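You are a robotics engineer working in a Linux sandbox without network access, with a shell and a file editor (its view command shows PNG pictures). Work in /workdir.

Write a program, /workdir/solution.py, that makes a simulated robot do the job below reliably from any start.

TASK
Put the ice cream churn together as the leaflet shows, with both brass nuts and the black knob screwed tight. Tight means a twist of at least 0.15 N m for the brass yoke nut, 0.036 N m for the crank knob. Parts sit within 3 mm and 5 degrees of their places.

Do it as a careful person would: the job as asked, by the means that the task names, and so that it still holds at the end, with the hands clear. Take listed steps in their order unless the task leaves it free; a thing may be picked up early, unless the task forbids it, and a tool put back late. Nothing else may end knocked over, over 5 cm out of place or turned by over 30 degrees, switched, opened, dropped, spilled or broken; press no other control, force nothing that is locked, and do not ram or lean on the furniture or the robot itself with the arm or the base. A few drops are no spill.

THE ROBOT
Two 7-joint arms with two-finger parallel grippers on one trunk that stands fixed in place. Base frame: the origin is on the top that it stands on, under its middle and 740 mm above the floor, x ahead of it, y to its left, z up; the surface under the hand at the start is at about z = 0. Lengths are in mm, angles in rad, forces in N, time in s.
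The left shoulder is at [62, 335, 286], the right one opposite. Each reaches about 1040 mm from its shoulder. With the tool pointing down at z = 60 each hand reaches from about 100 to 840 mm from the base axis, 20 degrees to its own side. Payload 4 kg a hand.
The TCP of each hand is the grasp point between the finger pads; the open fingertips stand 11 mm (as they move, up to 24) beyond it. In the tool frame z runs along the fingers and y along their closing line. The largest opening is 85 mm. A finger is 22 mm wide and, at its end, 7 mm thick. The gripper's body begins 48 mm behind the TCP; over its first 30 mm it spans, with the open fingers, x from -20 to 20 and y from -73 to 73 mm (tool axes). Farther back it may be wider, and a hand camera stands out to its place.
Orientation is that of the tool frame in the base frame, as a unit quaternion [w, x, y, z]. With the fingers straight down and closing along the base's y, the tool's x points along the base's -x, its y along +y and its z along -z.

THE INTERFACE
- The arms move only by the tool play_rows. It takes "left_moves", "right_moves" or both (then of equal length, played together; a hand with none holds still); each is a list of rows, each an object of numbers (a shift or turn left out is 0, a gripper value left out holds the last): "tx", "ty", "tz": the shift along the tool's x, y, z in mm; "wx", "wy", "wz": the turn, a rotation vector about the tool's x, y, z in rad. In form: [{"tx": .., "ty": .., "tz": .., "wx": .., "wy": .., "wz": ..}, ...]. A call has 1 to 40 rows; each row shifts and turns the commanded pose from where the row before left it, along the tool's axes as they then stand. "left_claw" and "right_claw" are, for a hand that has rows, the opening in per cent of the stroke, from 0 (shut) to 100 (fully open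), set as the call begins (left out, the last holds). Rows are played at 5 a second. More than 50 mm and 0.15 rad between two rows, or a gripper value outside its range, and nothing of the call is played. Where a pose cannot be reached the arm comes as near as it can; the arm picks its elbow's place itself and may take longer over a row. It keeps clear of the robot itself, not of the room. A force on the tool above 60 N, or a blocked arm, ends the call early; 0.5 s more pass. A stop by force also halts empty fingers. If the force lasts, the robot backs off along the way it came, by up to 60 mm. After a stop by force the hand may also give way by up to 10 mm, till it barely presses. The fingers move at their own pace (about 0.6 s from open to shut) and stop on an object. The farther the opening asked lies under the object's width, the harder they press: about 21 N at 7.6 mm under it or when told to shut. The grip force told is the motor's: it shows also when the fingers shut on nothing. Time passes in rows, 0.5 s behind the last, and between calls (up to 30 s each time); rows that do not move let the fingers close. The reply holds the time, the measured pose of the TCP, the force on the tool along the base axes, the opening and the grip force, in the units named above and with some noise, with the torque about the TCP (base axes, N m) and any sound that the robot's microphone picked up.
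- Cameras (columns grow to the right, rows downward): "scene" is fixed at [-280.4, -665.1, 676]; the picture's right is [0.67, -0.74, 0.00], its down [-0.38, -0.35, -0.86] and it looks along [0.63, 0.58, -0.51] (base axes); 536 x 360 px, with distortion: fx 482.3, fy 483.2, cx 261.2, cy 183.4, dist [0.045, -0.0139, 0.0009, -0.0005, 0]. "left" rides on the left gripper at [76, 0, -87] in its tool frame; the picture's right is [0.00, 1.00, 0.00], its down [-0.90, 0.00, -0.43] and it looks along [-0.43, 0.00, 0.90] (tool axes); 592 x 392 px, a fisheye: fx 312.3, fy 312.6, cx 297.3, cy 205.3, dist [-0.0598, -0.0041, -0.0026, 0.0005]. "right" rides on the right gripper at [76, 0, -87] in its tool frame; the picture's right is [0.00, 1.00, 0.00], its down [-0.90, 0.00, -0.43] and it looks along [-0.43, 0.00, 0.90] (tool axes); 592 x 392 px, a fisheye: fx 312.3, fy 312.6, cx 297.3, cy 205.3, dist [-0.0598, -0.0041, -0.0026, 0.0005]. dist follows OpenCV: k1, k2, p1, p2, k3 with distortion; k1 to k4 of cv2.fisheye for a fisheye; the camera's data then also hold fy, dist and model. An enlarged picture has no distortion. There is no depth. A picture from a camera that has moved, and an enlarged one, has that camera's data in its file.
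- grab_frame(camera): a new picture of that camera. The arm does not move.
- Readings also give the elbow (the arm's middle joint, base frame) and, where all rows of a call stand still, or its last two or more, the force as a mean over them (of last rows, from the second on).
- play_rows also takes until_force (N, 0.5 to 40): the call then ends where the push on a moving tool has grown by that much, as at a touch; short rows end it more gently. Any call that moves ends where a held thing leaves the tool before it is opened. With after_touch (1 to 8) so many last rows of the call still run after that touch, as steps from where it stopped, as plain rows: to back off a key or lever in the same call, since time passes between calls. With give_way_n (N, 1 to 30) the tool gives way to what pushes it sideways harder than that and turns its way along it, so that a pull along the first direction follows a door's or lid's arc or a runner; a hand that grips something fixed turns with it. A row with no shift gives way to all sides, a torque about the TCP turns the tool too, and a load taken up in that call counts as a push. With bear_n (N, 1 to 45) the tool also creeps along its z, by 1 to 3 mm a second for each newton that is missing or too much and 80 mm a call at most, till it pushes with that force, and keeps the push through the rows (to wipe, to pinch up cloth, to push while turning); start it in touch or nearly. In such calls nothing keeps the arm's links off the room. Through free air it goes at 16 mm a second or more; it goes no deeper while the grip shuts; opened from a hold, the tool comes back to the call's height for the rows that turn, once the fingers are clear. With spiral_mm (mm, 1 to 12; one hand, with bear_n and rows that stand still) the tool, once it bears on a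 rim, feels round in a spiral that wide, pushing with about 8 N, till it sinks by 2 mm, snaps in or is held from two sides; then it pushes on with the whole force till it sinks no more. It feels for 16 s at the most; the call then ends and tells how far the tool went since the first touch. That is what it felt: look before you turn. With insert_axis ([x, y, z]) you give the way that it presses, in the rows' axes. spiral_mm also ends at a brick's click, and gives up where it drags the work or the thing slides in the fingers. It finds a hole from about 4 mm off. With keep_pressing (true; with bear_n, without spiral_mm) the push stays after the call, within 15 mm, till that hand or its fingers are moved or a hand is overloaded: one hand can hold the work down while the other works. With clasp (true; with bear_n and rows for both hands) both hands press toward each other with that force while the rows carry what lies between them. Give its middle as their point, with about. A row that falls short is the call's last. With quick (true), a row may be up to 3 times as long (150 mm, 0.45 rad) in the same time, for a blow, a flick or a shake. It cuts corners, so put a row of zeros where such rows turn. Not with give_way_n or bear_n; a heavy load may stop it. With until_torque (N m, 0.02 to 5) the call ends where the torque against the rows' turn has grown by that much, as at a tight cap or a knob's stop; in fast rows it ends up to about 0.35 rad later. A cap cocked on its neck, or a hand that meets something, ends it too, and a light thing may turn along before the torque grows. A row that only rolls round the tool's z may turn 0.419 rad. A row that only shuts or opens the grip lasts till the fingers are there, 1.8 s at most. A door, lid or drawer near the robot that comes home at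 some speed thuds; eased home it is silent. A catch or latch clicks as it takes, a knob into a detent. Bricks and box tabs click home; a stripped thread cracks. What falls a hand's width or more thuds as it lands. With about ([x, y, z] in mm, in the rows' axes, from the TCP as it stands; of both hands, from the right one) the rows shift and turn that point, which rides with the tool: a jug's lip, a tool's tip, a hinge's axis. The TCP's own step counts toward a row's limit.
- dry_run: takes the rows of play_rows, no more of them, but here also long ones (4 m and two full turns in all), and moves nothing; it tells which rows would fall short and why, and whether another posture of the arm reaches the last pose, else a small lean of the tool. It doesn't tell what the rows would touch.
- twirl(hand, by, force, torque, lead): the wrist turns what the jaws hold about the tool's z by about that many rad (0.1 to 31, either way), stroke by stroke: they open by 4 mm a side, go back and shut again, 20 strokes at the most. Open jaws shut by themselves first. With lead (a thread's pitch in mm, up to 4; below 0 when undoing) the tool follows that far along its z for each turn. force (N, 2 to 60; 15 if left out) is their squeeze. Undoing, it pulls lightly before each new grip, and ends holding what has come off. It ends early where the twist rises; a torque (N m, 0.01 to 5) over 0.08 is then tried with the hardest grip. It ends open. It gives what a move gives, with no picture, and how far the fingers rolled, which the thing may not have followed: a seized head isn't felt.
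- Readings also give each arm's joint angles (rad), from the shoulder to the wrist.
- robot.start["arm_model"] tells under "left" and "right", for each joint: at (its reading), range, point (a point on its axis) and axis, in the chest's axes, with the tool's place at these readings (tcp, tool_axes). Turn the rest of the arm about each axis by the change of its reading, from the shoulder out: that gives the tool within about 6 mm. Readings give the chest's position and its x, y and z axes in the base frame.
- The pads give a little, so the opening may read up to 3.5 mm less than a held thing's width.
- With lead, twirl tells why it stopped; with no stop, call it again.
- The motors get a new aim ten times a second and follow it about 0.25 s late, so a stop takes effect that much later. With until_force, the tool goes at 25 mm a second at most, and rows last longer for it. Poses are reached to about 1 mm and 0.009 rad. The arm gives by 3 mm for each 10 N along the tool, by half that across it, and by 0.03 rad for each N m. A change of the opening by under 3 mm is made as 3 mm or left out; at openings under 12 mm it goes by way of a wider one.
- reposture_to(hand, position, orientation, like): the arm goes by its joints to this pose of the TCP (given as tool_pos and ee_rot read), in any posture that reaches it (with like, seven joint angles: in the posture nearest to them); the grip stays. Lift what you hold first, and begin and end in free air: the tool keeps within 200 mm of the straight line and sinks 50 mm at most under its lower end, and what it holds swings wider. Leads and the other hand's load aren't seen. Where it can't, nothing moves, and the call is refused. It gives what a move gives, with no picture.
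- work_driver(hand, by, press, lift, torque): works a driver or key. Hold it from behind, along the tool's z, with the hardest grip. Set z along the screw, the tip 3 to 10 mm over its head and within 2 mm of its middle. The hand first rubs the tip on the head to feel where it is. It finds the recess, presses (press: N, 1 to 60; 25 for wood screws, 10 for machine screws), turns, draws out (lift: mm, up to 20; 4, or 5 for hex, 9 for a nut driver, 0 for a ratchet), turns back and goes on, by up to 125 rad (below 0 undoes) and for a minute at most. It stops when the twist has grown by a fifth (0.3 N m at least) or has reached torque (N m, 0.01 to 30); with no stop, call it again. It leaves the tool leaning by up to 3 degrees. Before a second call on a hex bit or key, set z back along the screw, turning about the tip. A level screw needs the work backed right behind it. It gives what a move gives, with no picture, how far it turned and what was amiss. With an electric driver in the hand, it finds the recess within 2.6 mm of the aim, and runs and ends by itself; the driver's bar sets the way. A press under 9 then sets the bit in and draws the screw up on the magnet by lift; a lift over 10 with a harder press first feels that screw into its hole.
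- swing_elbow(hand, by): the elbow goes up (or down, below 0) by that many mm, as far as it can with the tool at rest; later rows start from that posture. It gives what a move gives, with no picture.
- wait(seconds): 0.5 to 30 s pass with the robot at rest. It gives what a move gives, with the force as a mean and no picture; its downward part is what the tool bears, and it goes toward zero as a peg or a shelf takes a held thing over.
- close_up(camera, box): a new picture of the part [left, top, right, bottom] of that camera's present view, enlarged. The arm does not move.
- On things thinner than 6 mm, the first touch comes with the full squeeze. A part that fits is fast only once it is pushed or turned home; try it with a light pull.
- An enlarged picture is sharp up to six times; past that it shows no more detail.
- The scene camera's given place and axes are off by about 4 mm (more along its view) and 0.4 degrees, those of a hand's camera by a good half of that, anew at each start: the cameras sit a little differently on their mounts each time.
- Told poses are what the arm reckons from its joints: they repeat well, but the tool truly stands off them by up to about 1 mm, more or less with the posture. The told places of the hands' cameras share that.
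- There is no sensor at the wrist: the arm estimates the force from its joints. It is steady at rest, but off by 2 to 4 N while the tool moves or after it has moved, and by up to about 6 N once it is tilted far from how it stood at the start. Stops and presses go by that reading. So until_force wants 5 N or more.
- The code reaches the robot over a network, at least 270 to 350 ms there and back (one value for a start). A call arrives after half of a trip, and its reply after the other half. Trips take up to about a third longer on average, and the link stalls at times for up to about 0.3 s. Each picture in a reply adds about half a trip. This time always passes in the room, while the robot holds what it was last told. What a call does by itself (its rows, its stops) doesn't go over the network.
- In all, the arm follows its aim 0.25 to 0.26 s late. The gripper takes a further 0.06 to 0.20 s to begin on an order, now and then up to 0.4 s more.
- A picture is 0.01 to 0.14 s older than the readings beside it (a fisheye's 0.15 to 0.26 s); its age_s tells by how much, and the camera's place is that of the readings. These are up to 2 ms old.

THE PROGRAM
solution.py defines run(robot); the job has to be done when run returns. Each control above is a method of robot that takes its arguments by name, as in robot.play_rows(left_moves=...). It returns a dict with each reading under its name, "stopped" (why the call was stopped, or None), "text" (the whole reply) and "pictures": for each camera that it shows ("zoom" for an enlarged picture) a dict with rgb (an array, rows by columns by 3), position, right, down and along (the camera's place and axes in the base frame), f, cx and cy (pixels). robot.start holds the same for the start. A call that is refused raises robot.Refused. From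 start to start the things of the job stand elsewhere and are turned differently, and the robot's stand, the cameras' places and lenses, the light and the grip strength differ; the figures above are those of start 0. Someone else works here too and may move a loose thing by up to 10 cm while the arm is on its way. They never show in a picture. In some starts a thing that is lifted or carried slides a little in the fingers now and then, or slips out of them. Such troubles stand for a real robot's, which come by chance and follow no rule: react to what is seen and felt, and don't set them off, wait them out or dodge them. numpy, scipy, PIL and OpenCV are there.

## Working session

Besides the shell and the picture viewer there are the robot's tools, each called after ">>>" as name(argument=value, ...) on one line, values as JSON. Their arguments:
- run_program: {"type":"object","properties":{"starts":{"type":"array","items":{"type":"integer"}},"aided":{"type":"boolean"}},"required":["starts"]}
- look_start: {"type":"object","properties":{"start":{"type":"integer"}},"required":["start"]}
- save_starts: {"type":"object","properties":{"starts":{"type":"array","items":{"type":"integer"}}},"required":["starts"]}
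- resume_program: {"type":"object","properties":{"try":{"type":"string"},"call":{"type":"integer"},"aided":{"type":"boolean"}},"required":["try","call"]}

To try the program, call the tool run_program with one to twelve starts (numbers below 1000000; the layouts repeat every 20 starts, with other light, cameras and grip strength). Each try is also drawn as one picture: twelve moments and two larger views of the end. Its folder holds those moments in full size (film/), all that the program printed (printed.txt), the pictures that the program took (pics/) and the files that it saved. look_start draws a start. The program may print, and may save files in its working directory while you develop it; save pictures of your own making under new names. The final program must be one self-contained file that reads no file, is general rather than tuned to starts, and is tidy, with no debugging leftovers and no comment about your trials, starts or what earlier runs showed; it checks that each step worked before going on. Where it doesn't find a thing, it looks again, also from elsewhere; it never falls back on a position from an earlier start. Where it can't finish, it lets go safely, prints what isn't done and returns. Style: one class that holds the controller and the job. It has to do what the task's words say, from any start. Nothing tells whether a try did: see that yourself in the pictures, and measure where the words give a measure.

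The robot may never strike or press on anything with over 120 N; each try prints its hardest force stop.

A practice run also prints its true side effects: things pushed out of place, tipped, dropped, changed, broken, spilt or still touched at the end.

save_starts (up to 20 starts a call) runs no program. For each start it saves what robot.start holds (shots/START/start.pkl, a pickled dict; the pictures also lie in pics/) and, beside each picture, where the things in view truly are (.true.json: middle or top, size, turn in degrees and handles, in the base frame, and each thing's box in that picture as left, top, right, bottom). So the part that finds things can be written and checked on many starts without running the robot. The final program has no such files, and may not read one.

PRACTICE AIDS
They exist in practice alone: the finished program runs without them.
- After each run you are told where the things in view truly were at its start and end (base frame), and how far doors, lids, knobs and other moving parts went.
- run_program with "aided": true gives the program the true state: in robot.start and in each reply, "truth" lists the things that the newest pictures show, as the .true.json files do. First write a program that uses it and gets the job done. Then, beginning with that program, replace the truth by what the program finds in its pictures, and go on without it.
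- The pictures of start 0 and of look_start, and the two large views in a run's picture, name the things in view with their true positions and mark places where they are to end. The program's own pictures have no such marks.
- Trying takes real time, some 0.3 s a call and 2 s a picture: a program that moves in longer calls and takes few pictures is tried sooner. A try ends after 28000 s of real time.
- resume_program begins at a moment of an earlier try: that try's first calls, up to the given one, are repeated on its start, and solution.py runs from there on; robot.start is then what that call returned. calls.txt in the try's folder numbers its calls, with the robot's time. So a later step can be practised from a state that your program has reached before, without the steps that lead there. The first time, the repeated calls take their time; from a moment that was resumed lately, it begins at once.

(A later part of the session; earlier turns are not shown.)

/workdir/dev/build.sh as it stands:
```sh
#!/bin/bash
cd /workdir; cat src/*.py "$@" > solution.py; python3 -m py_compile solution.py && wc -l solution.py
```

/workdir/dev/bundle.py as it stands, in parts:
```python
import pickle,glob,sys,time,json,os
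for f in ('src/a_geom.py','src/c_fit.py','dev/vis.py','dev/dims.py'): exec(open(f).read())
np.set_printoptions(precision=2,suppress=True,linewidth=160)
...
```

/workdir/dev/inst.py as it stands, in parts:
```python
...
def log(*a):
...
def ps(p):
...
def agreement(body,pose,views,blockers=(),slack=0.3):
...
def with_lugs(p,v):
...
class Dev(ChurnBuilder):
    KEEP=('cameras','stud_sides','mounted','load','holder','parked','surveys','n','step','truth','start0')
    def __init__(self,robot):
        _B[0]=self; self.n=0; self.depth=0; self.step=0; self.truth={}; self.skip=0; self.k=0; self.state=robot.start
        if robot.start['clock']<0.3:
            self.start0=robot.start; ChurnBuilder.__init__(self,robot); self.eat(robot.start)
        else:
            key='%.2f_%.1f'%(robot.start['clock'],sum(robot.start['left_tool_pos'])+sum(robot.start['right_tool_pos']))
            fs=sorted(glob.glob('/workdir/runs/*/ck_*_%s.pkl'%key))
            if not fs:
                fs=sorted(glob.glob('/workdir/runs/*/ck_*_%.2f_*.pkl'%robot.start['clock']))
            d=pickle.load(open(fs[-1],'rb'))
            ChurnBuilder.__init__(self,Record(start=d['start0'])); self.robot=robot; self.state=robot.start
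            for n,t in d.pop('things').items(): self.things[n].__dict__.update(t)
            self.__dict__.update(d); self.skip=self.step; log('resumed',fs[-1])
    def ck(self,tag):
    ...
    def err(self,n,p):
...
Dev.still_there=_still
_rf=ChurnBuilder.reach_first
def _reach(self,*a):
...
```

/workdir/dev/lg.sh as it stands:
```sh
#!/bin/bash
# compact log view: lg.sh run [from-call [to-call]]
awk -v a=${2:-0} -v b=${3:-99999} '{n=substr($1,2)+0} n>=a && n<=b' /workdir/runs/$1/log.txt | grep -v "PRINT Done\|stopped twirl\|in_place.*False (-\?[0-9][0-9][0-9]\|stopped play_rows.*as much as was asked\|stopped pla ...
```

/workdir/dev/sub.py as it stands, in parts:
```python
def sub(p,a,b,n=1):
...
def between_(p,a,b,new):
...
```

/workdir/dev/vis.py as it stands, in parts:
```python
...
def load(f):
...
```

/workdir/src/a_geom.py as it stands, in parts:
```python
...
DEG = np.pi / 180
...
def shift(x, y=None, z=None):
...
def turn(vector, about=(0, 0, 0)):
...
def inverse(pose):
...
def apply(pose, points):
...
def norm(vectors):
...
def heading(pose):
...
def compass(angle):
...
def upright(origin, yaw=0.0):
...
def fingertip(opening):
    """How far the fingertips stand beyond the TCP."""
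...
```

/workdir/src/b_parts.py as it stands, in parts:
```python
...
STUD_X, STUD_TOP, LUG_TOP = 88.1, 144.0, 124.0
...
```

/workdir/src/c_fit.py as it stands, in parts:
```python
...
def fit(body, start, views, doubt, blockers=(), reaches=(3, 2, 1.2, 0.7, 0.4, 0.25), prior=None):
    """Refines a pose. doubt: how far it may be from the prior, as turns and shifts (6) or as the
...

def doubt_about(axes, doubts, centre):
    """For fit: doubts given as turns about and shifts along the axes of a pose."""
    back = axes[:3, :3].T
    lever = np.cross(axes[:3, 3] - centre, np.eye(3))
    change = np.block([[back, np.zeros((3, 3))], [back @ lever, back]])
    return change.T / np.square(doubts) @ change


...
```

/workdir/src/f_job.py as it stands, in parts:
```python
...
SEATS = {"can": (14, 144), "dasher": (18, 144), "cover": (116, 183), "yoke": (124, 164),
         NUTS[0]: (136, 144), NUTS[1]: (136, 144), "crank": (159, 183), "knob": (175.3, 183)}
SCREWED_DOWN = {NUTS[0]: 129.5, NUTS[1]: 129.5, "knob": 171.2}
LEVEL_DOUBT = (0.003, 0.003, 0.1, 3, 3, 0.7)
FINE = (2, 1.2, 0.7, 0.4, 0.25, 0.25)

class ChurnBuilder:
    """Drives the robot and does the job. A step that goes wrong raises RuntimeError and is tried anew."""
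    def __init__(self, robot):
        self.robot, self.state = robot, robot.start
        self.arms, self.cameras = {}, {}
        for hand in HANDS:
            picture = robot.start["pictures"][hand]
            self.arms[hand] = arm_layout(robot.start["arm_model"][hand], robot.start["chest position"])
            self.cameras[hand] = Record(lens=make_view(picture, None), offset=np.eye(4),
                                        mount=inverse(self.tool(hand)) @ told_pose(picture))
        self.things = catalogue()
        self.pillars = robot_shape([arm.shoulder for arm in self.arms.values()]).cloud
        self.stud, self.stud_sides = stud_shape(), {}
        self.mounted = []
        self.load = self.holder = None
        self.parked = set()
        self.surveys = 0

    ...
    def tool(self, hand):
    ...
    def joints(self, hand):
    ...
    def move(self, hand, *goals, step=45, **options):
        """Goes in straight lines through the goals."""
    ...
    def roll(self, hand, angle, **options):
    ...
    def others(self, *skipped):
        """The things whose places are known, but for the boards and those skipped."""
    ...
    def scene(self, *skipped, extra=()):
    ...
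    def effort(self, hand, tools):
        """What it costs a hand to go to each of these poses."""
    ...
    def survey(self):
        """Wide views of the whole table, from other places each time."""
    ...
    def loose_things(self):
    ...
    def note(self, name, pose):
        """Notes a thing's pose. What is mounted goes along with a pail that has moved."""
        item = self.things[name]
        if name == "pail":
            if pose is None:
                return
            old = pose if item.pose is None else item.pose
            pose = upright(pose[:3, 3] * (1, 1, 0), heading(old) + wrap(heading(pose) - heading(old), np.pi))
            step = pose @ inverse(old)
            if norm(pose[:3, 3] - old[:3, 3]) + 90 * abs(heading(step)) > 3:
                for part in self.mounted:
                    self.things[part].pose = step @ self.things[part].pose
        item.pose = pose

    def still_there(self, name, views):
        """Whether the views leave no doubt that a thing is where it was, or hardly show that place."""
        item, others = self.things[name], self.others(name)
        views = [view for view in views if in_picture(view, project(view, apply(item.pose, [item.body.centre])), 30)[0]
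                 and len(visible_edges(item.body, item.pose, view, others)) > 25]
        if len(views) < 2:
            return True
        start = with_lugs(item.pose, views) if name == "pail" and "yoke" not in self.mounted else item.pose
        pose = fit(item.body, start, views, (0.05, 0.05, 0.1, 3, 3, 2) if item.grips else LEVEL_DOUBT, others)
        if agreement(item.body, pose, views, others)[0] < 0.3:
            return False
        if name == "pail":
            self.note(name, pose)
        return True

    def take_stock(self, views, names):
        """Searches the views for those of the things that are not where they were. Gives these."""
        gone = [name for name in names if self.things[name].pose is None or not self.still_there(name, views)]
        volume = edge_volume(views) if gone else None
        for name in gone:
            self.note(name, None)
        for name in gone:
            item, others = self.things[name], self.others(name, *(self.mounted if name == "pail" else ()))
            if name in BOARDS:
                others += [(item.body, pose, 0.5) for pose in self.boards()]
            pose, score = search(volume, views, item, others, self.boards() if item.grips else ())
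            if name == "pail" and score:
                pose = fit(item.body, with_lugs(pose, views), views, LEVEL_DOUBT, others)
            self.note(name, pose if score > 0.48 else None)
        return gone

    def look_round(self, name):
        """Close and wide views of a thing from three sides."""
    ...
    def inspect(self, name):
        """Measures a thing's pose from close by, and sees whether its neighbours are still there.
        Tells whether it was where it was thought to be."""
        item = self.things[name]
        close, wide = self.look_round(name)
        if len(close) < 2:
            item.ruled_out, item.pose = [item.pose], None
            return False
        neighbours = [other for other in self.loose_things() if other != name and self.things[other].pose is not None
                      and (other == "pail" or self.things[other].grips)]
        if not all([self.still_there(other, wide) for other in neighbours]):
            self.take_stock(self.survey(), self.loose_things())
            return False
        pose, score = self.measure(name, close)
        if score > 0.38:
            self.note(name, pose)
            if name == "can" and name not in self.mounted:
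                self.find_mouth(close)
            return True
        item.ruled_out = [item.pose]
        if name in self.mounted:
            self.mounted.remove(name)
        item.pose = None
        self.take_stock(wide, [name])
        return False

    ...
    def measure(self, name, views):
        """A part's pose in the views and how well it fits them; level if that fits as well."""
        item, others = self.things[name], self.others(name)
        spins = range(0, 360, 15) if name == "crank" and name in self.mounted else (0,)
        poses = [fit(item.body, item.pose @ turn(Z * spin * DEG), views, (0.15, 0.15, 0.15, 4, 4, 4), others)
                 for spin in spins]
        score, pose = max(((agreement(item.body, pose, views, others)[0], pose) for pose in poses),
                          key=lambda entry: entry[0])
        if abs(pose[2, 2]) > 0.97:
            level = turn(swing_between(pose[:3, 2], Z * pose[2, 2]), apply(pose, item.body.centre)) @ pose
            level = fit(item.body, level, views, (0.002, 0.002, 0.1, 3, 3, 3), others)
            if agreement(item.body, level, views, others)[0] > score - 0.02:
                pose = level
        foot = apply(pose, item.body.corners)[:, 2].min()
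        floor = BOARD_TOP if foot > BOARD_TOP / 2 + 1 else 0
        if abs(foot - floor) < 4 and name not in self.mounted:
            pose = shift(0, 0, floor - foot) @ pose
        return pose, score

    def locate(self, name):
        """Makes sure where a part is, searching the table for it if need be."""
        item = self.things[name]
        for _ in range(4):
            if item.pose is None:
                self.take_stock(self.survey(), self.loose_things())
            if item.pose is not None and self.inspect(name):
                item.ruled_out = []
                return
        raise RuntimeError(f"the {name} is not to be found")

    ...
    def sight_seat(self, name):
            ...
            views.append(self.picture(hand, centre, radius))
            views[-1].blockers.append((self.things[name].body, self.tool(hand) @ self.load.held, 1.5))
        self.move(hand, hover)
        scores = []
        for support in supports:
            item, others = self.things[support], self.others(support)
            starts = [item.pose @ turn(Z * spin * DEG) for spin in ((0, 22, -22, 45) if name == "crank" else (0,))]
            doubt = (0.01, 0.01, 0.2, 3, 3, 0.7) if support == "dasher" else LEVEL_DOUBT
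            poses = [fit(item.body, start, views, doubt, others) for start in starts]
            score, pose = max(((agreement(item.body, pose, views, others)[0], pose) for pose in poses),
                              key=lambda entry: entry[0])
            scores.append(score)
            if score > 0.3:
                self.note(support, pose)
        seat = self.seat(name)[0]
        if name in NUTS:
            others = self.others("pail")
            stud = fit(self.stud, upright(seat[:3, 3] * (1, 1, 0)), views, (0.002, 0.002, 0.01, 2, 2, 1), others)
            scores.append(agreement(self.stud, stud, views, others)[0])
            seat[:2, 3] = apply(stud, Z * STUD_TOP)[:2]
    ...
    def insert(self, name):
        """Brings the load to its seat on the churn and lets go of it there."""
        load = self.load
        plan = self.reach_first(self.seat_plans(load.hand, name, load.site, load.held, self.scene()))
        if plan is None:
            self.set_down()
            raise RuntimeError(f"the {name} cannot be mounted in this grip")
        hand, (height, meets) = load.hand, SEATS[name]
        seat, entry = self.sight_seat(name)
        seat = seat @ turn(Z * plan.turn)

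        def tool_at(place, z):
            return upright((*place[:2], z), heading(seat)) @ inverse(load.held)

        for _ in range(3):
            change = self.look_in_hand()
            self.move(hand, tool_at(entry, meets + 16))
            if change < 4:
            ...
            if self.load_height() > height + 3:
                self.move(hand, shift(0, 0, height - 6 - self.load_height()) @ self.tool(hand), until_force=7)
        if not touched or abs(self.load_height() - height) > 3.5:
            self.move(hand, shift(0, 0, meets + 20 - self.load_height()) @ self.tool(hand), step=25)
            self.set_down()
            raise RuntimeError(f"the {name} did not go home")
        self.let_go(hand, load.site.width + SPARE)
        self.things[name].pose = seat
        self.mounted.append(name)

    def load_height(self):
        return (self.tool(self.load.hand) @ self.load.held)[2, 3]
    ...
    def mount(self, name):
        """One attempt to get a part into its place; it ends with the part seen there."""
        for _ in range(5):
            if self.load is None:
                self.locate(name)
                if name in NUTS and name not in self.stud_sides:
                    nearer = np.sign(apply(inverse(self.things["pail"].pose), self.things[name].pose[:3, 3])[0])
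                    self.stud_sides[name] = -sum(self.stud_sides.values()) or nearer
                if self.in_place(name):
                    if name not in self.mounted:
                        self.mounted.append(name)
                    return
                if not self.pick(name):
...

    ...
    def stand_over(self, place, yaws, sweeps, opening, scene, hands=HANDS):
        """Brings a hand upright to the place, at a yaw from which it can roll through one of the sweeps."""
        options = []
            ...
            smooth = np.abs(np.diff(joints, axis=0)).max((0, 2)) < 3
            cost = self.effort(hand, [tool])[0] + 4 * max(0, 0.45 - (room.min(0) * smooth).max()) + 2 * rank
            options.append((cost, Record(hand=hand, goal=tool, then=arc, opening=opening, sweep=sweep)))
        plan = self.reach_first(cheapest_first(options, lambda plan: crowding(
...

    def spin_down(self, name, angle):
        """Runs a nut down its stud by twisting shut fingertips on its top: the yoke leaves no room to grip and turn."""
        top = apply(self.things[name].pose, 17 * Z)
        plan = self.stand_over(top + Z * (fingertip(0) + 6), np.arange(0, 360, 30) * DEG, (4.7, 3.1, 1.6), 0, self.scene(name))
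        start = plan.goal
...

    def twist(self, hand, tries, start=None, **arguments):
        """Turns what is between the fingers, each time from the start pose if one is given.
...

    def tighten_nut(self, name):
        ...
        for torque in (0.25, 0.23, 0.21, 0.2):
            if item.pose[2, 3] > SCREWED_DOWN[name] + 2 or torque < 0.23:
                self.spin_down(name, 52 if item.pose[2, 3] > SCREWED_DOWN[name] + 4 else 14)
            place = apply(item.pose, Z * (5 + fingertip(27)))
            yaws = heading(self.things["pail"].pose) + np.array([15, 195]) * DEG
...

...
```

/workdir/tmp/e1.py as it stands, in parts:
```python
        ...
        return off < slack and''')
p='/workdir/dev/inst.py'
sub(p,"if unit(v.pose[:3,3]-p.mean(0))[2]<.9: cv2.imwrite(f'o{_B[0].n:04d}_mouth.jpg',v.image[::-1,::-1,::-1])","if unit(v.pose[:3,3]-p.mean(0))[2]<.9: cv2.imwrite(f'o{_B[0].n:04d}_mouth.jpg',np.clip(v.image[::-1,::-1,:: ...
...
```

```bash
cd /workdir; cp -r src tmp/src_v2; cat dev/sub.py; cat > tmp/ed.py <<'EOF'
import sys; sys.path.insert(0,'dev')
from sub import *
F='src/f_job.py'
sub('src/c_fit.py','''def doubt_about(''','''def best_fit(body, starts, views, doubt, blockers):
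    """The pose that fits best, refined from each of the starts, and its agreement."""
    poses = [fit(body, start, views, doubt, blockers) for start in starts]
    scores = [agreement(body, pose, views, blockers)[0] for pose in poses]
    return poses[np.argmax(scores)], max(scores)


def doubt_about(''')
between_(F,'''        start = with_lugs(item.pose, views) if name == "pail"''','''    def take_stock(''','''        if name == "pail":
            return self.follow_pail(item.pose, views)
        return best_fit(item.body, [item.pose], views, (0.05, 0.05, 0.1, 3, 3, 2) if item.grips else LEVEL_DOUBT,
                        others)[1] > 0.3

    def follow_pail(self, start, views):
        """Notes the pail's pose if it is near this start; its lugs, or the yoke on them, tell its heading."""
        pail, yoke = self.things["pail"], self.things["yoke"].body
        loose = self.others("pail", *self.mounted)
        starts = [start, *(shift(8 * compass(angle * DEG)) @ start for angle in range(0, 360, 60))]
        pose = best_fit(pail.body, starts, views, LEVEL_DOUBT, loose)[0]
        if "yoke" in self.mounted:
            starts = [pose @ upright(Z * LUG_TOP, spin * DEG) for spin in range(0, 180, 3)]
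            scores = np.array([agreement(yoke, seat, views, loose, 1.5)[0] for seat in starts])
            seat = best_fit(yoke, [starts[0], starts[scores.argmax()]], views, LEVEL_DOUBT, loose)[0]
            pose = upright(pose[:3, 3], heading(seat))
        else:
            pose = fit(pail.body, with_lugs(pose, views), views, LEVEL_DOUBT, loose)
        mounted = [(self.things[name].body, pose @ inverse(pail.pose) @ self.things[name].pose, 0.5)
                   for name in self.mounted]
        found = agreement(pail.body, pose, views, loose + mounted)[0] > 0.36
        if found:
            self.note("pail", pose)
        return found

''')
sub(F,'''            if name == "pail" and score:
                pose = fit(item.body, with_lugs(pose, views), views, LEVEL_DOUBT, others)
            self.note(name, pose if score > 0.48 else None)
''','''            if score > 0.48 and name == "pail":
                self.follow_pail(pose, views)
            elif score > 0.48:
                item.pose = pose
''')
sub(F,'''        for name in gone:
            self.note(name, None)
''','''        for name in set(gone) - {"pail"}:
            self.things[name].pose = None
''')
sub(F,'''            if pose is None:
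                return
            old = pose''','''            old = pose''')
between_(F,'''        spins = range(0, 360, 15) if name == "crank" and name''','''        if abs(pose[2, 2]) > 0.97:''','''        starts = [item.pose]
        if name == "crank" and item.pose[2, 3] > LUG_TOP:
            starts = [item.pose @ turn(Z * spin * DEG) for spin in range(0, 360, 15)]
        elif name in SCREWED_DOWN and item.pose[2, 3] > LUG_TOP:
            starts += [shift(0, 0, z - item.pose[2, 3]) @ item.pose for z in (SCREWED_DOWN[name], SEATS[name][0])]
        pose, score = best_fit(item.body, starts, views, (0.15, 0.15, 0.15, 4, 4, 4), others)
''')
between_(F,'''        """Makes sure where a part is, searching''','''        raise RuntimeError(f"the {name} is not to be found")''','''        """Makes sure where a part is, searching the table, and then its place on the churn, if need be."""
        item = self.things[name]
        for _ in range(5):
            if item.pose is None:
                self.take_stock(self.survey(), self.loose_things())
            if item.pose is None and name in self.offered:
                item.pose = self.seat(name)[0]
            if item.pose is not None and self.inspect(name):
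                item.ruled_out = []
                return
''')
sub(F,'''        self.mounted = []
''','''        self.mounted, self.offered = [], set()
''')
sub(F,'''        hand, (height, meets) = load.hand, SEATS[name]
''','''        hand, (height, meets) = load.hand, SEATS[name]
        self.offered.add(name)
''')
sub(F,'''            poses = [fit(item.body, start, views, doubt, others) for start in starts]
            score, pose = max(((agreement(item.body, pose, views, others)[0], pose) for pose in poses),
                              key=lambda entry: entry[0])
''','''            pose, score = best_fit(item.body, starts, views, doubt, others)
''')
sub(F,'''            cost = self.effort(hand, [tool])[0] + 4 * max(0, 0.45 - (room.min(0) * smooth).max()) + 2 * rank
''','''            cramped = max(0, 0.45 - (room.min(0) * smooth).max())
            jerky = max(0, 0.5 - np.abs(joints[0, :, 1]).min())    # an upright upper arm turns unevenly
            cost = self.effort(hand, [tool])[0] + 4 * cramped + 10 * jerky + 2 * rank
''')
between_(F,'''    def spin_down(self''','''    def twist(self''','''    def spin_down(self, name):
        """Twists shut fingertips on a nut's top till it sinks no more: the yoke leaves no room to grip and turn."""
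        top = apply(self.things[name].pose, 17 * Z)
        plan = self.stand_over(top + Z * (fingertip(0) + 6), ALL_ROUND, (4.7, 3.1, 1.6), 0, self.scene(name))
        hand, start, turned, heights = plan.hand, plan.goal, [0.0], []
        while turned[-1] < 80 and len(heights) < 50:
            if not self.move(hand, shift(0, 0, -13) @ start, until_force=5):
                break
            heights.append(self.tool(hand)[2, 3])
            start = shift(0, 0, heights[-1] + 4 - start[2, 3]) @ start
            if turned[-1] > 12 and np.interp(turned[-1] - 12, turned, heights) < heights[-1] + 0.5:
                break
            sweep = min(plan.sweep, 2.7 - self.arms[hand].senses[6] * self.joints(hand)[6])
            self.roll(hand, sweep, bear_n=6)
            rolled = (heading(inverse(start) @ self.tool(hand)) + 0.5) % (2 * np.pi) - 0.5
            self.move(hand, start @ turn(Z * rolled))
            self.roll(hand, -rolled)
            turned.append(turned[-1] + rolled)
        self.move(hand, shift(0, 0, 15) @ start)

''')
sub(F,'''            if item.pose[2, 3] > SCREWED_DOWN[name] + 2 or torque < 0.23:
                self.spin_down(name, 52 if item.pose[2, 3] > SCREWED_DOWN[name] + 4 else 14)
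''','''            for spin in range(3):
                if item.pose[2, 3] > SCREWED_DOWN[name] + 1.7 or (spin == 0 and torque < 0.24):
                    self.spin_down(name)
                    self.mount(name)
''')
s=open(F).read().replace('np.arange(0, 360, 30) * DEG','ALL_ROUND').replace('FINE = (2,','ALL_ROUND = np.arange(0, 360, 30) * DEG\nFINE = (2,'); open(F,'w').write(s)
sub('dev/inst.py',"'mounted','load'","'mounted','offered','load'")
sub('dev/inst.py',"_rf=ChurnBuilder.reach_first","""_fp=ChurnBuilder.follow_pail
def _follow(self,start,views):
    old=self.things['pail'].pose; t0=time.process_time(); r=_fp(self,start,views); p=self.things['pail'].pose
    if not r or old is None or norm(p[:3,3]-old[:3,3])+90*abs(heading(p@inverse(old)))>2: log('follow_pail',r,ps(old),'->',ps(p),'%.2f'%_AG[-1][0],self.err('pail',p),len(views),'t%.1f'%(time.process_time()-t0))
    return r
Dev.follow_pail=_follow
_rf=ChurnBuilder.reach_first""")
EOF
python3 tmp/ed.py; dev/build.sh dev/inst.py; grep -n "self.note(" src/f_job.py; ls runs/030_start12/ck_0[5-9]* runs/030_start17/ck_0[5-6]*
```

```text
def sub(p,a,b,n=1):
    p='/workdir/src/'+p if '/' not in p else p
    s=open(p).read(); assert s.count(a)>=1,(p,a)
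    assert n==0 or s.count(a)==1,('multiple',p,a)
    open(p,'w').write(s.replace(a,b))
def between_(p,a,b,new):
    "replace from start of a up to start of b"
    p='/workdir/src/'+p if '/' not in p else p
    s=open(p).read(); assert s.count(a)==1,(s.count(a),a); i=s.index(a); j=s.index(b,i+1) if b else len(s)
    open(p,'w').write(s[:i]+new+s[j:])
1998 solution.py
288:            self.note("pail", pose)
338:            self.note("pail", pose)
390:            self.note(name, pose)
618:                self.note(support, pose)
runs/030_start12/ck_0533locate_968.80_646.6.pkl
runs/030_start12/ck_0909locate_1613.80_634.9.pkl
runs/030_start17/ck_0512locate_935.80_839.5.pkl
runs/030_start17/ck_0531step_960.90_902.1.pkl
runs/030_start17/ck_0558insert_1008.00_813.9.pkl
runs/030_start17/ck_0577locate_1034.90_701.0.pkl
runs/030_start17/ck_0602locate_1077.70_671.1.pkl
runs/030_start17/ck_0683locate_1315.20_1378.9.pkl
```

```bash
cd /workdir; cat > tmp/ed.py <<'EOF'
import sys; sys.path.insert(0,'dev')
from sub import *
F='src/f_job.py'
sub(F,'''            if score > 0.48 and name == "pail":
                self.follow_pail(pose, views)
            elif score > 0.48:
                item.pose = pose
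''','''            if score > 0.48:
                self.note(name, pose)
                if name == "pail":
                    self.follow_pail(pose, views)
''')
between_(F,'''        """Makes sure where a part is, searching''','''        raise RuntimeError(f"the {name} is not to be found")''','''        """Makes sure where a part is, searching the table and its place on the churn if need be."""
        item, try_seat = self.things[name], name in self.offered
        for attempt in range(5):
            if item.pose is None and try_seat and attempt:
                item.pose, try_seat = self.seat(name)[0], False
            elif item.pose is None:
                self.take_stock(self.survey(), self.loose_things())
            if item.pose is not None and self.inspect(name):
                item.ruled_out = []
                return
''')
sub(F,'''            item.ruled_out, item.pose = [item.pose], None
''','''            item.ruled_out, item.pose = [item.pose, *item.ruled_out[:1]], None
''')
sub(F,'''        item.ruled_out = [item.pose]
        if name in self.mounted:
            self.mounted.remove(name)
        item.pose = None
''','''        item.ruled_out, item.pose = [item.pose, *item.ruled_out[:1]], None
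        if name in self.mounted:
            self.mounted.remove(name)
''')
EOF
python3 tmp/ed.py; sed -n '/def inspect/,/def find_mouth/p' src/f_job.py
```

```text
    def inspect(self, name):
        """Measures a thing's pose from close by, and sees whether its neighbours are still there.
        Tells whether it was where it was thought to be."""
        item = self.things[name]
        close, wide = self.look_round(name)
        if len(close) < 2:
            item.ruled_out, item.pose = [item.pose, *item.ruled_out[:1]], None
            return False
        neighbours = [other for other in self.loose_things() if other != name and self.things[other].pose is not None
                      and (other == "pail" or self.things[other].grips)]
        if not all([self.still_there(other, wide) for other in neighbours]):
            self.take_stock(self.survey(), self.loose_things())
            return False
        pose, score = self.measure(name, close)
        if score > 0.38:
            self.note(name, pose)
            if name == "can" and name not in self.mounted:
                self.find_mouth(close)
            return True
        item.ruled_out, item.pose = [item.pose, *item.ruled_out[:1]], None
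        if name in self.mounted:
            self.mounted.remove(name)
        self.take_stock(wide, [name])
        return False

    def find_mouth(self, views):
```

```bash
cd /workdir; cat > tmp/ed.py <<'EOF'
import sys; sys.path.insert(0,'dev')
from sub import *
F='src/f_job.py'
sub(F,'''            item.ruled_out, item.pose = [item.pose, *item.ruled_out[:1]], None
            return False
''','''            self.rule_out(name)
            return False
''')
sub(F,'''        item.ruled_out, item.pose = [item.pose, *item.ruled_out[:1]], None
        if name in self.mounted:
            self.mounted.remove(name)
        self.take_stock(wide, [name])
        return False
''','''        self.rule_out(name)
        self.take_stock(wide, [name])
        return False

    def rule_out(self, name):
        item = self.things[name]
        item.ruled_out, item.pose = [item.pose, *item.ruled_out[:1]], None
        self.mounted.discard(name)
''')
sub(F,"self.mounted, self.offered = [], set()","self.mounted, self.offered = set(), set()")
sub(F,'''        if name in self.mounted:
            self.mounted.remove(name)
        return plan.direct''','''        self.mounted.discard(name)
        return plan.direct''')
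sub(F,"self.mounted.append(name)\n\n    def load_height","self.mounted.add(name)\n\n    def load_height")
sub(F,'''                    if name not in self.mounted:
                        self.mounted.append(name)
''','''                    self.mounted.add(name)
''')
sub(F,'''        item = self.things[name]
        close, wide = self.look_round(name)''','''        close, wide = self.look_round(name)''')
sub('dev/inst.py',"self.__dict__.update(d); self.skip","self.__dict__.update(d); self.mounted=set(self.mounted); self.offered|=self.mounted; self.skip")
EOF
python3 tmp/ed.py; grep -n "mounted" src/f_job.py | cut -c1-140; dev/build.sh dev/inst.py; python3 -m pyflakes solution.py 2>&1 | head
```

```text
28:        self.mounted, self.offered = set(), set()
295:        return [name for name in self.things if name not in self.mounted and not (self.load and self.load.name == name)]
298:        """Notes a thing's pose. What is mounted goes along with a pail that has moved."""
305:                for part in self.mounted:
324:        loose = self.others("pail", *self.mounted)
327:        if "yoke" in self.mounted:
334:        mounted = [(self.things[name].body, pose @ inverse(pail.pose) @ self.things[name].pose, 0.5)
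335:                   for name in self.mounted]
336:        found = agreement(pail.body, pose, views, loose + mounted)[0] > 0.36
348:            item, others = self.things[name], self.others(name, *(self.mounted if name == "pail" else ()))
366:                   for body, pose, _ in others if name not in self.mounted):
390:            if name == "can" and name not in self.mounted:
400:        self.mounted.discard(name)
434:        if abs(foot - floor) < 4 and name not in self.mounted:
479:        """Takes hold of a part. Tells whether it can be mounted in that grip."""
500:        self.mounted.discard(name)
637:            raise RuntimeError(f"the {name} cannot be mounted in this grip")
664:        self.mounted.add(name)
688:                    self.mounted.add(name)
1997 solution.py
python3.13: No module named pyflakes
```

```bash
cd /workdir; echo "STOP_AT=9" > tmp/x3.py; dev/build.sh dev/inst.py tmp/x3.py
```

```text
1998 solution.py
```

>>> resume_program(try="030_start12", call=533, aided=true)

```text
start 12: the program ran to its end; ended at 1826 s after 354 calls; force stops 0; side effects: none; picture: runs/034_start12/film.png
truly, at the start (base frame, mm): ice cream pail middle [193.0, 87.0, 72.0], turned -9.0 degrees; cream can middle [324.0, 314.0, 63.0], turned -136.0 degrees; ice cream dasher middle [358.0, 103.0, 19.0], turned 0.0 degrees; can cover middle [219.0, 346.0, 21.0], turned -87.0 degrees; churn yoke middle [260.0, -255.0, 27.0], turned -2.0 degrees; ice cream crank middle [348.0, -163.0, 30.0], turned 150.0 degrees; brass yoke nut middle [201.0, 254.0, 18.0], turned -177.0 degrees; brass yoke nut middle [205.0, -95.0, 18.0], turned 167.0 degrees; crank knob middle [232.0, -195.0, 24.0], turned -48.0 degrees; churn leaflet middle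 [515.0, 60.0, 133.0], turned -90.0 degrees; right churn board middle [261.0, -195.0, 5.0], turned -92.0 degrees; left churn board middle [266.0, 303.0, 5.0], turned -87.0 degrees; small yellow t-shirt middle [383.0, 530.0, 38.0], its own corners (two of the hem, then the upper outer ends) [[383.0, 518.0, 27.0], [397.0, 536.0, 5.0], [324.0, 552.0, 5.0], [465.0, 570.0, 7.0]], the middle of its top edge [390.0, 591.0, 5.0], 18% lying open; ironing basket middle [380.0, 537.0, 23.0], turned 0.0 degrees
truly, at the end (base frame, mm): ice cream pail middle [192.0, 77.0, 72.0], turned -20.0 degrees; cream can middle [192.0, 77.0, 68.0], turned -159.0 degrees; ice cream dasher middle [193.0, 75.0, 101.0], turned -41.0 degrees; can cover middle [193.0, 76.0, 128.0], turned -107.0 degrees; churn yoke middle [192.0, 76.0, 142.0], turned -20.0 degrees; ice cream crank middle [348.0, -163.0, 30.0], turned 150.0 degrees; brass yoke nut middle [109.0, 106.0, 138.0], turned 164.0 degrees; brass yoke nut middle [275.0, 47.0, 138.0], turned 149.0 degrees; crank knob middle [232.0, -195.0, 24.0], turned -48.0 degrees; churn leaflet middle [515.0, 60.0, 133.0], turned -90.0 degrees; right churn board middle [261.0, -195.0, 5.0], turned -92.0 degrees; left churn board middle [266.0, 303.0, 5.0], turned -87.0 degrees; small yellow t-shirt middle [383.0, 530.0, 38.0], its own corners (two of the hem, then the upper outer ends) [[383.0, 518.0, 27.0], [397.0, 536.0, 5.0], [324.0, 552.0, 5.0], [465.0, 570.0, 7.0]], the middle of its top edge [390.0, 591.0, 5.0], 18% lying open; ironing basket middle [380.0, 537.0, 23.0], turned 0.0 degrees
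calls 887 clock 1824.6 real 615
```

```bash
cd /workdir; W=200 dev/lg.sh 034_start12 | grep -v "reposture\|wound\|dry\|in_place"
```

```text
[533 969s] resumed /workdir/runs/030_start12/ck_0533locate_968.80_646.6.pkl
[533 969s] STEP 6 tighten ('first nut',)
[533 969s] locate first nut
[552 996s]  follow_pail True (193.9,85.6,0.0 l0.0 h172) -> (192.6,75.6,0.0 l0.0 h160) 0.75 err[-0.4 -0.4  0. ] t0 y-20.0 3 t1.5
[552 996s]  measure -> first nut (275.9,46.0,136.4 l0.0 h-51) 0.68 err[ 0.9  0.  -0.1] t0 y-176.0
[552 996s] tighten_nut first nut
[552 996s]  spin_down first nut
[561 1022s]   reach right (275.9,46.0,182.8 l180.0 h-120) [ 0.4  0.6 -1.   1.7  0.6  1.1  2.6]
[607 1192s]  locate first nut
[626 1216s]   measure -> first nut (275.5,47.1,130.0 l0.0 h-49) 0.64 err[-0.5  0.1  0.5] t0 y170.0
[630 1233s]  reach right (275.5,47.1,158.0 l180.0 h-5) [ 0.6  0.6 -0.6  1.8  0.4  1.  -1.5]
[631 1247s]  twirl fingers rolled: 0.279 | strokes: 2 | stopped: the twist at the wrist rose to the torque asked for
[633 1260s]  twirl fingers rolled: 0.035 | strokes: 2 | stopped: the twist at the wrist rose to the torque asked for
[636 1264s] locate first nut
[655 1286s]  measure -> first nut (275.5,47.1,130.2 l0.0 h-48) 0.64 err[-0.5  0.1  0.7] t0 y151.0
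[655 1286s] STEP 7 tighten ('second nut',)
[655 1286s] locate second nut
[678 1324s]  measure -> second nut (202.4,254.3,9.0 l0.0 h0) 0.59 err[ 1.4  0.3 -0.5] t0 y-177.0
[678 1324s] pick second nut
[686 1349s]  reach right (202.4,254.3,69.3 l180.0 h-33) pitch 0 direct True open 43 w 27.2 [-1.4 -1.1 -2.1  1.2 -0.9  1.3 -1.3]
[691 1356s] pick -> True w 26.9 ag 0.66
[691 1356s] insert second nut
[696 1366s]  reach right (109.1,106.3,189.3 l180.0 h-23) [-1.  -0.7 -2.   1.7 -0.7  1.2 -1.2]
[703 1374s]  sight_seat -> (109.8,105.6,136.0 l0.0 h160) [109.8 105.6 136. ] [('0.58', '(109.8,105.6,-0.0 l0.0 h-0)')]
[705 1375s]  look_in_hand -> change 1.2 score 0.73 first 0.72 (109.5,106.6,164.9 l0.3 h9) err[-0.5  0.7  1.4] t0 y-167.0 w 26.9
[708 1381s]  let_go second nut (109.4,106.3,136.8 l0.5 h10) F [-0.7, 0.6, -1.0]
[710 1384s] locate second nut
[729 1411s]  measure -> second nut (109.3,105.5,136.4 l0.0 h8) 0.62 err[-0.7  0.5 -0.1] t0 y-166.0
[729 1411s] tighten_nut second nut
[729 1411s]  spin_down second nut
[738 1440s]   reach right (109.3,105.5,182.7 l180.0 h-90) [ 0.8  0.8 -1.2  1.7  0.8  1.2  2.6]
[784 1611s]  locate second nut
[808 1656s]   follow_pail True (192.3,75.8,0.0 l0.0 h160) -> (193.4,76.6,0.0 l0.0 h161) 0.67 err[ 1.4  0.6 -0. ] t0 y-19.0 3 t1.4
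[808 1656s]   measure -> second nut (109.9,105.7,129.7 l0.0 h7) 0.65 err[ 0.9 -0.3  0.2] t0 y-178.0
[815 1676s]  reach right (109.9,105.7,157.7 l180.0 h-4) [ 1.   0.6 -0.7  1.8  0.4  1.  -1.9]
[816 1689s]  twirl fingers rolled: 0.279 | strokes: 2 | stopped: the twist at the wrist rose to the torque asked for
[818 1704s]  twirl fingers rolled: 0.279 | strokes: 2 | stopped: the twist at the wrist rose to the torque asked for
[821 1708s] locate second nut
[840 1731s]  follow_pail True (193.4,76.6,0.0 l0.0 h161) -> (192.0,75.5,0.0 l0.0 h160) 0.71 err[-0.  -1.5  0. ] t0 y-19.0 3 t1.4
[840 1731s]  measure -> second nut (109.0,105.5,130.6 l0.0 h5) 0.65 err[-0.  -0.5  1.1] t0 y164.0
[840 1731s] STEP 8 tighten ('first nut',)
[840 1731s] locate first nut
[858 1756s]  measure -> first nut (274.7,47.0,129.9 l0.0 h-49) 0.57 err[-0.3 -0.   0.4] t0 y151.0
[858 1756s] tighten_nut first nut
[862 1773s]  reach right (274.7,47.0,157.9 l180.0 h-5) [ 0.6  0.5 -0.6  1.8  0.4  1.  -1.5]
[863 1785s]  twirl fingers rolled: 0.017 | strokes: 2 | stopped: the twist at the wrist rose to the torque asked for
[865 1798s]  twirl fingers rolled: 0.035 | strokes: 2 | stopped: the twist at the wrist rose to the torque asked for
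[868 1803s] locate first nut
[887 1825s]  measure -> first nut (274.9,46.9,130.7 l0.0 h-47) 0.60 err[-0.1 -0.1  1.2] t0 y149.0
```

```bash
cd /workdir; dev/build.sh dev/inst.py
```

```text
1997 solution.py
```

>>> run_program(starts=[14,15,16,18,19,9], aided=true)

```text
start 14: the program ran to its end; ended at 2353 s after 1088 calls; force stops 0; side effects: none; picture: runs/035_start14/film.png
truly, at the start (base frame, mm): ice cream pail middle [173.0, 163.0, 72.0], turned -97.0 degrees; cream can middle [355.0, 476.0, 63.0], turned -74.0 degrees; ice cream dasher middle [320.0, 382.0, 92.0], turned 91.0 degrees; can cover middle [240.0, 415.0, 21.0], turned 86.0 degrees; churn yoke middle [340.0, -187.0, 18.0], turned -132.0 degrees; ice cream crank middle [292.0, -39.0, 30.0], turned -1.0 degrees; brass yoke nut middle [178.0, 335.0, 18.0], turned 107.0 degrees; brass yoke nut middle [275.0, 15.0, 18.0], turned -74.0 degrees; crank knob middle [165.0, -39.0, 24.0], turned 101.0 degrees; small yellow t-shirt middle [383.0, 629.0, 38.0], its own corners (two of the hem, then the upper outer ends) [[383.0, 618.0, 27.0], [397.0, 636.0, 5.0], [324.0, 652.0, 5.0], [465.0, 670.0, 7.0]], the middle of its top edge [390.0, 691.0, 5.0], 18% lying open; ironing basket middle [380.0, 637.0, 23.0], turned 0.0 degrees; churn leaflet middle [512.0, 203.0, 133.0], turned -90.0 degrees; right churn board middle [253.0, -68.0, 5.0], turned -91.0 degrees; left churn board middle [255.0, 395.0, 5.0], turned -90.0 degrees
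truly, at the end (base frame, mm): ice cream pail middle [173.0, 164.0, 72.0], turned -98.0 degrees; cream can middle [173.0, 163.0, 68.0], turned -62.0 degrees; ice cream dasher middle [174.0, 164.0, 102.0], turned 74.0 degrees; can cover middle [173.0, 164.0, 128.0], turned 22.0 degrees; churn yoke middle [173.0, 163.0, 142.0], turned -97.0 degrees; ice cream crank middle [200.0, 160.0, 180.0], turned -8.0 degrees; brass yoke nut middle [185.0, 251.0, 138.0], turned -37.0 degrees; brass yoke nut middle [162.0, 77.0, 138.0], turned -111.0 degrees; crank knob middle [173.0, 164.0, 186.0], turned -143.0 degrees; small yellow t-shirt middle [383.0, 629.0, 38.0], its own corners (two of the hem, then the upper outer ends) [[383.0, 618.0, 27.0], [397.0, 636.0, 5.0], [324.0, 652.0, 5.0], [465.0, 670.0, 7.0]], the middle of its top edge [390.0, 691.0, 5.0], 18% lying open; ironing basket middle [380.0, 637.0, 23.0], turned 0.0 degrees; left churn board middle [255.0, 395.0, 5.0], turned -90.0 degrees
The churn is put together.
calls 1088 clock 2353.0 real 1541

start 15: the program ran to its end; ended at 2151 s after 1013 calls; force stops 0; side effects: none; picture: runs/035_start15/film.png
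truly, at the start (base frame, mm): ice cream pail middle [357.0, -30.0, 72.0], turned 22.0 degrees; cream can middle [397.0, 280.0, 63.0], turned 12.0 degrees; ice cream dasher middle [407.0, 130.0, 92.0], turned -80.0 degrees; can cover middle [296.0, 208.0, 21.0], turned 88.0 degrees; churn yoke middle [356.0, -338.0, 27.0], turned -5.0 degrees; ice cream crank middle [455.0, -216.0, 30.0], turned 23.0 degrees; brass yoke nut middle [345.0, 118.0, 18.0], turned -13.0 degrees; brass yoke nut middle [321.0, -212.0, 18.0], turned -55.0 degrees; crank knob middle [300.0, -263.0, 24.0], turned -95.0 degrees; right churn board middle [359.0, -278.0, 5.0], turned -95.0 degrees; churn leaflet middle [615.0, -40.0, 133.0], turned -90.0 degrees; left churn board middle [355.0, 195.0, 5.0], turned -90.0 degrees
truly, at the end (base frame, mm): ice cream pail middle [357.0, -30.0, 72.0], turned 22.0 degrees; cream can middle [357.0, -30.0, 68.0], turned 4.0 degrees; ice cream dasher middle [358.0, -28.0, 102.0], turned -164.0 degrees; can cover middle [357.0, -29.0, 128.0], turned 93.0 degrees; churn yoke middle [357.0, -29.0, 142.0], turned 22.0 degrees; ice cream crank middle [368.0, -53.0, 180.0], turned -68.0 degrees; brass yoke nut middle [439.0, 3.0, 138.0], turned 23.0 degrees; brass yoke nut middle [276.0, -63.0, 138.0], turned 4.0 degrees; crank knob middle [358.0, -28.0, 186.0], turned -45.0 degrees; small yellow t-shirt middle [483.0, 430.0, 38.0], its own corners (two of the hem, then the upper outer ends) [[483.0, 418.0, 27.0], [497.0, 436.0, 5.0], [424.0, 452.0, 5.0], [565.0, 470.0, 7.0]], the middle of its top edge [490.0, 491.0, 5.0], 18% lying open; ironing basket middle [480.0, 437.0, 23.0], turned 0.0 degrees
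The churn is put together.
calls 1013 clock 2150.4 real 1520

start 16: the program ran to its end; ended at 2434 s after 1155 calls; force stops 0; side effects: none; picture: runs/035_start16/film.png
truly, at the start (base frame, mm): ice cream pail middle [273.0, 63.0, 72.0], turned -95.0 degrees; cream can middle [407.0, 340.0, 63.0], turned -79.0 degrees; ice cream dasher middle [398.0, 244.0, 92.0], turned -64.0 degrees; can cover middle [265.0, 326.0, 21.0], turned -126.0 degrees; churn yoke middle [388.0, -275.0, 23.0], turned 102.0 degrees; ice cream crank middle [415.0, -33.0, 12.0], turned 170.0 degrees; brass yoke nut middle [250.0, 222.0, 18.0], turned 23.0 degrees; brass yoke nut middle [223.0, -90.0, 18.0], turned -50.0 degrees; crank knob middle [226.0, -190.0, 24.0], turned -137.0 degrees; right churn board middle [305.0, -175.0, 5.0], turned -90.0 degrees; left churn board middle [315.0, 303.0, 5.0], turned -82.0 degrees; churn leaflet middle [569.0, 45.0, 133.0], turned -91.0 degrees; small yellow t-shirt middle [433.0, 530.0, 38.0], its own corners (two of the hem, then the upper outer ends) [[433.0, 518.0, 27.0], [447.0, 536.0, 5.0], [374.0, 552.0, 5.0], [515.0, 570.0, 7.0]], the middle of its top edge [440.0, 591.0, 5.0], 18% lying open
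truly, at the end (base frame, mm): ice cream pail middle [273.0, 62.0, 72.0], turned -95.0 degrees; cream can middle [272.0, 62.0, 68.0], turned -84.0 degrees; ice cream dasher middle [272.0, 62.0, 102.0], turned -102.0 degrees; can cover middle [273.0, 62.0, 128.0], turned -117.0 degrees; churn yoke middle [273.0, 62.0, 142.0], turned 85.0 degrees; ice cream crank middle [245.0, 64.0, 180.0], turned 175.0 degrees; brass yoke nut middle [281.0, 150.0, 138.0], turned 8.0 degrees; brass yoke nut middle [264.0, -25.0, 138.0], turned -84.0 degrees; crank knob middle [272.0, 62.0, 186.0], turned -53.0 degrees; small yellow t-shirt middle [433.0, 530.0, 38.0], its own corners (two of the hem, then the upper outer ends) [[433.0, 518.0, 27.0], [447.0, 536.0, 5.0], [374.0, 552.0, 5.0], [515.0, 570.0, 7.0]], the middle of its top edge [440.0, 591.0, 5.0], 18% lying open; ironing basket middle [430.0, 537.0, 23.0], turned 0.0 degrees
Setback: the crank slipped out of the fingers.
The churn is put together.
calls 1155 clock 2433.7 real 1539

start 18: the program ran to its end; ended at 2668 s after 1341 calls; force stops 0; side effects: none; picture: runs/035_start18/film.png
truly, at the start (base frame, mm): ice cream pail middle [270.0, 62.0, 72.0], turned 76.0 degrees; cream can middle [457.0, 360.0, 63.0], turned -89.0 degrees; ice cream dasher middle [140.0, 261.0, 25.0], turned 90.0 degrees; can cover middle [359.0, 380.0, 21.0], turned -50.0 degrees; churn yoke middle [357.0, -235.0, 27.0], turned 0.0 degrees; ice cream crank middle [394.0, -145.0, 30.0], turned 0.0 degrees; brass yoke nut middle [345.0, 266.0, 18.0], turned 5.0 degrees; brass yoke nut middle [382.0, -101.0, 18.0], turned -97.0 degrees; crank knob middle [272.0, -154.0, 24.0], turned 11.0 degrees; left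 churn board middle [355.0, 295.0, 5.0], turned -90.0 degrees; right churn board middle [355.0, -175.0, 5.0], turned -90.0 degrees; small yellow t-shirt middle [483.0, 529.0, 38.0], its own corners (two of the hem, then the upper outer ends) [[483.0, 518.0, 27.0], [497.0, 536.0, 5.0], [424.0, 552.0, 5.0], [565.0, 570.0, 7.0]], the middle of its top edge [490.0, 591.0, 5.0], 18% lying open; churn leaflet middle [593.0, 91.0, 133.0], turned -90.0 degrees; ironing basket middle [480.0, 537.0, 23.0], turned 0.0 degrees
truly, at the end (base frame, mm): ice cream pail middle [270.0, 62.0, 72.0], turned 74.0 degrees; cream can middle [270.0, 62.0, 68.0], turned -90.0 degrees; ice cream dasher middle [270.0, 62.0, 101.0], turned 180.0 degrees; can cover middle [270.0, 61.0, 128.0], turned -51.0 degrees; churn yoke middle [270.0, 62.0, 142.0], turned 74.0 degrees; ice cream crank middle [394.0, -145.0, 30.0], turned 0.0 degrees; brass yoke nut middle [293.0, 147.0, 138.0], turned -45.0 degrees; brass yoke nut middle [246.0, -23.0, 138.0], turned -145.0 degrees; crank knob middle [272.0, -154.0, 24.0], turned 11.0 degrees; small yellow t-shirt middle [483.0, 529.0, 38.0], its own corners (two of the hem, then the upper outer ends) [[483.0, 518.0, 27.0], [497.0, 536.0, 5.0], [424.0, 552.0, 5.0], [565.0, 570.0, 7.0]], the middle of its top edge [490.0, 591.0, 5.0], 18% lying open; ironing basket middle [480.0, 537.0, 23.0], turned 0.0 degrees
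Setback: the first nut is not down on its seat.
Setback: the first nut is not down on its seat.
Setback: the second nut is not down on its seat.
Setback: the second nut is not down on its seat.
Setback: the second nut is not down on its seat.
Setback: the second nut is not down on its seat.
Setback: the second nut is not down on its seat.
Not done: screw on the second nut; screw on the first nut; mount the crank; screw on the knob; set the crank across the yoke.
calls 1341 clock 2668.3 real 1663

start 19: the program ran to its end; ended at 2167 s after 994 calls; force stops 0; side effects: none; picture: runs/035_start19/film.png
truly, at the start (base frame, mm): ice cream pail middle [300.0, 68.0, 72.0], turned -95.0 degrees; cream can middle [438.0, 378.0, 63.0], turned 100.0 degrees; ice cream dasher middle [415.0, 245.0, 92.0], turned -90.0 degrees; can cover middle [230.0, 226.0, 18.0], turned -8.0 degrees; churn yoke middle [394.0, -259.0, 23.0], turned -47.0 degrees; ice cream crank middle [414.0, -120.0, 30.0], turned -138.0 degrees; brass yoke nut middle [329.0, 278.0, 18.0], turned -126.0 degrees; brass yoke nut middle [312.0, -83.0, 18.0], turned -37.0 degrees; crank knob middle [267.0, -163.0, 24.0], turned -172.0 degrees; left churn board middle [355.0, 295.0, 5.0], turned -90.0 degrees; right churn board middle [355.0, -175.0, 5.0], turned -90.0 degrees; churn leaflet middle [610.0, 53.0, 133.0], turned -88.0 degrees; small yellow t-shirt middle [483.0, 530.0, 38.0], its own corners (two of the hem, then the upper outer ends) [[483.0, 518.0, 27.0], [497.0, 536.0, 5.0], [424.0, 552.0, 5.0], [565.0, 570.0, 7.0]], the middle of its top edge [490.0, 591.0, 5.0], 18% lying open; ironing basket middle [480.0, 537.0, 23.0], turned 0.0 degrees
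truly, at the end (base frame, mm): ice cream pail middle [301.0, 68.0, 72.0], turned -94.0 degrees; cream can middle [301.0, 67.0, 68.0], turned 98.0 degrees; ice cream dasher middle [302.0, 67.0, 102.0], turned -100.0 degrees; can cover middle [301.0, 67.0, 128.0], turned -9.0 degrees; churn yoke middle [301.0, 67.0, 142.0], turned -95.0 degrees; ice cream crank middle [275.0, 69.0, 180.0], turned 176.0 degrees; brass yoke nut middle [307.0, 156.0, 138.0], turned 170.0 degrees; brass yoke nut middle [294.0, -20.0, 138.0], turned -126.0 degrees; crank knob middle [302.0, 67.0, 186.0], turned -56.0 degrees; small yellow t-shirt middle [483.0, 530.0, 38.0], its own corners (two of the hem, then the upper outer ends) [[483.0, 518.0, 27.0], [497.0, 536.0, 5.0], [424.0, 552.0, 5.0], [565.0, 570.0, 7.0]], the middle of its top edge [490.0, 591.0, 5.0], 18% lying open; ironing basket middle [480.0, 537.0, 23.0], turned 0.0 degrees
The churn is put together.
calls 994 clock 2167.2 real 1494

start 9: the program ran to its end; ended at 3240 s after 1532 calls; force stops 0; side effects: none; picture: runs/035_start9/film.png
truly, at the start (base frame, mm): ice cream pail middle [279.0, 62.0, 72.0], turned 156.0 degrees; cream can middle [370.0, 380.0, 63.0], turned -92.0 degrees; ice cream dasher middle [153.0, 233.0, 92.0], turned -157.0 degrees; can cover middle [192.0, 328.0, 21.0], turned -150.0 degrees; churn yoke middle [246.0, -287.0, 23.0], turned 173.0 degrees; ice cream crank middle [351.0, -80.0, 30.0], turned -172.0 degrees; brass yoke nut middle [268.0, 263.0, 18.0], turned 95.0 degrees; brass yoke nut middle [262.0, -174.0, 18.0], turned -41.0 degrees; crank knob middle [164.0, -211.0, 24.0], turned -69.0 degrees; churn leaflet middle [515.0, 60.0, 133.0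], turned -90.0 degrees; right churn board middle [253.0, -180.0, 5.0], turned -88.0 degrees; left churn board middle [262.0, 291.0, 5.0], turned -93.0 degrees
truly, at the end (base frame, mm): ice cream pail middle [270.0, 88.0, 72.0], turned 119.0 degrees; cream can middle [270.0, 88.0, 68.0], turned -126.0 degrees; ice cream dasher middle [269.0, 88.0, 102.0], turned -70.0 degrees; can cover middle [270.0, 88.0, 128.0], turned 176.0 degrees; churn yoke middle [269.0, 87.0, 142.0], turned 119.0 degrees; ice cream crank middle [293.0, 101.0, 180.0], turned 28.0 degrees; brass yoke nut middle [227.0, 166.0, 138.0], turned 35.0 degrees; brass yoke nut middle [312.0, 11.0, 138.0], turned -167.0 degrees; crank knob middle [269.0, 88.0, 186.0], turned -175.0 degrees; small yellow t-shirt middle [383.0, 530.0, 38.0], its own corners (two of the hem, then the upper outer ends) [[383.0, 518.0, 27.0], [397.0, 536.0, 5.0], [324.0, 552.0, 5.0], [465.0, 570.0, 7.0]], the middle of its top edge [390.0, 591.0, 5.0], 18% lying open; ironing basket middle [380.0, 537.0, 23.0], turned 0.0 degrees
Setback: the dasher slipped out of the fingers.
The churn is put together.
calls 1532 clock 3239.4 real 2070
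```

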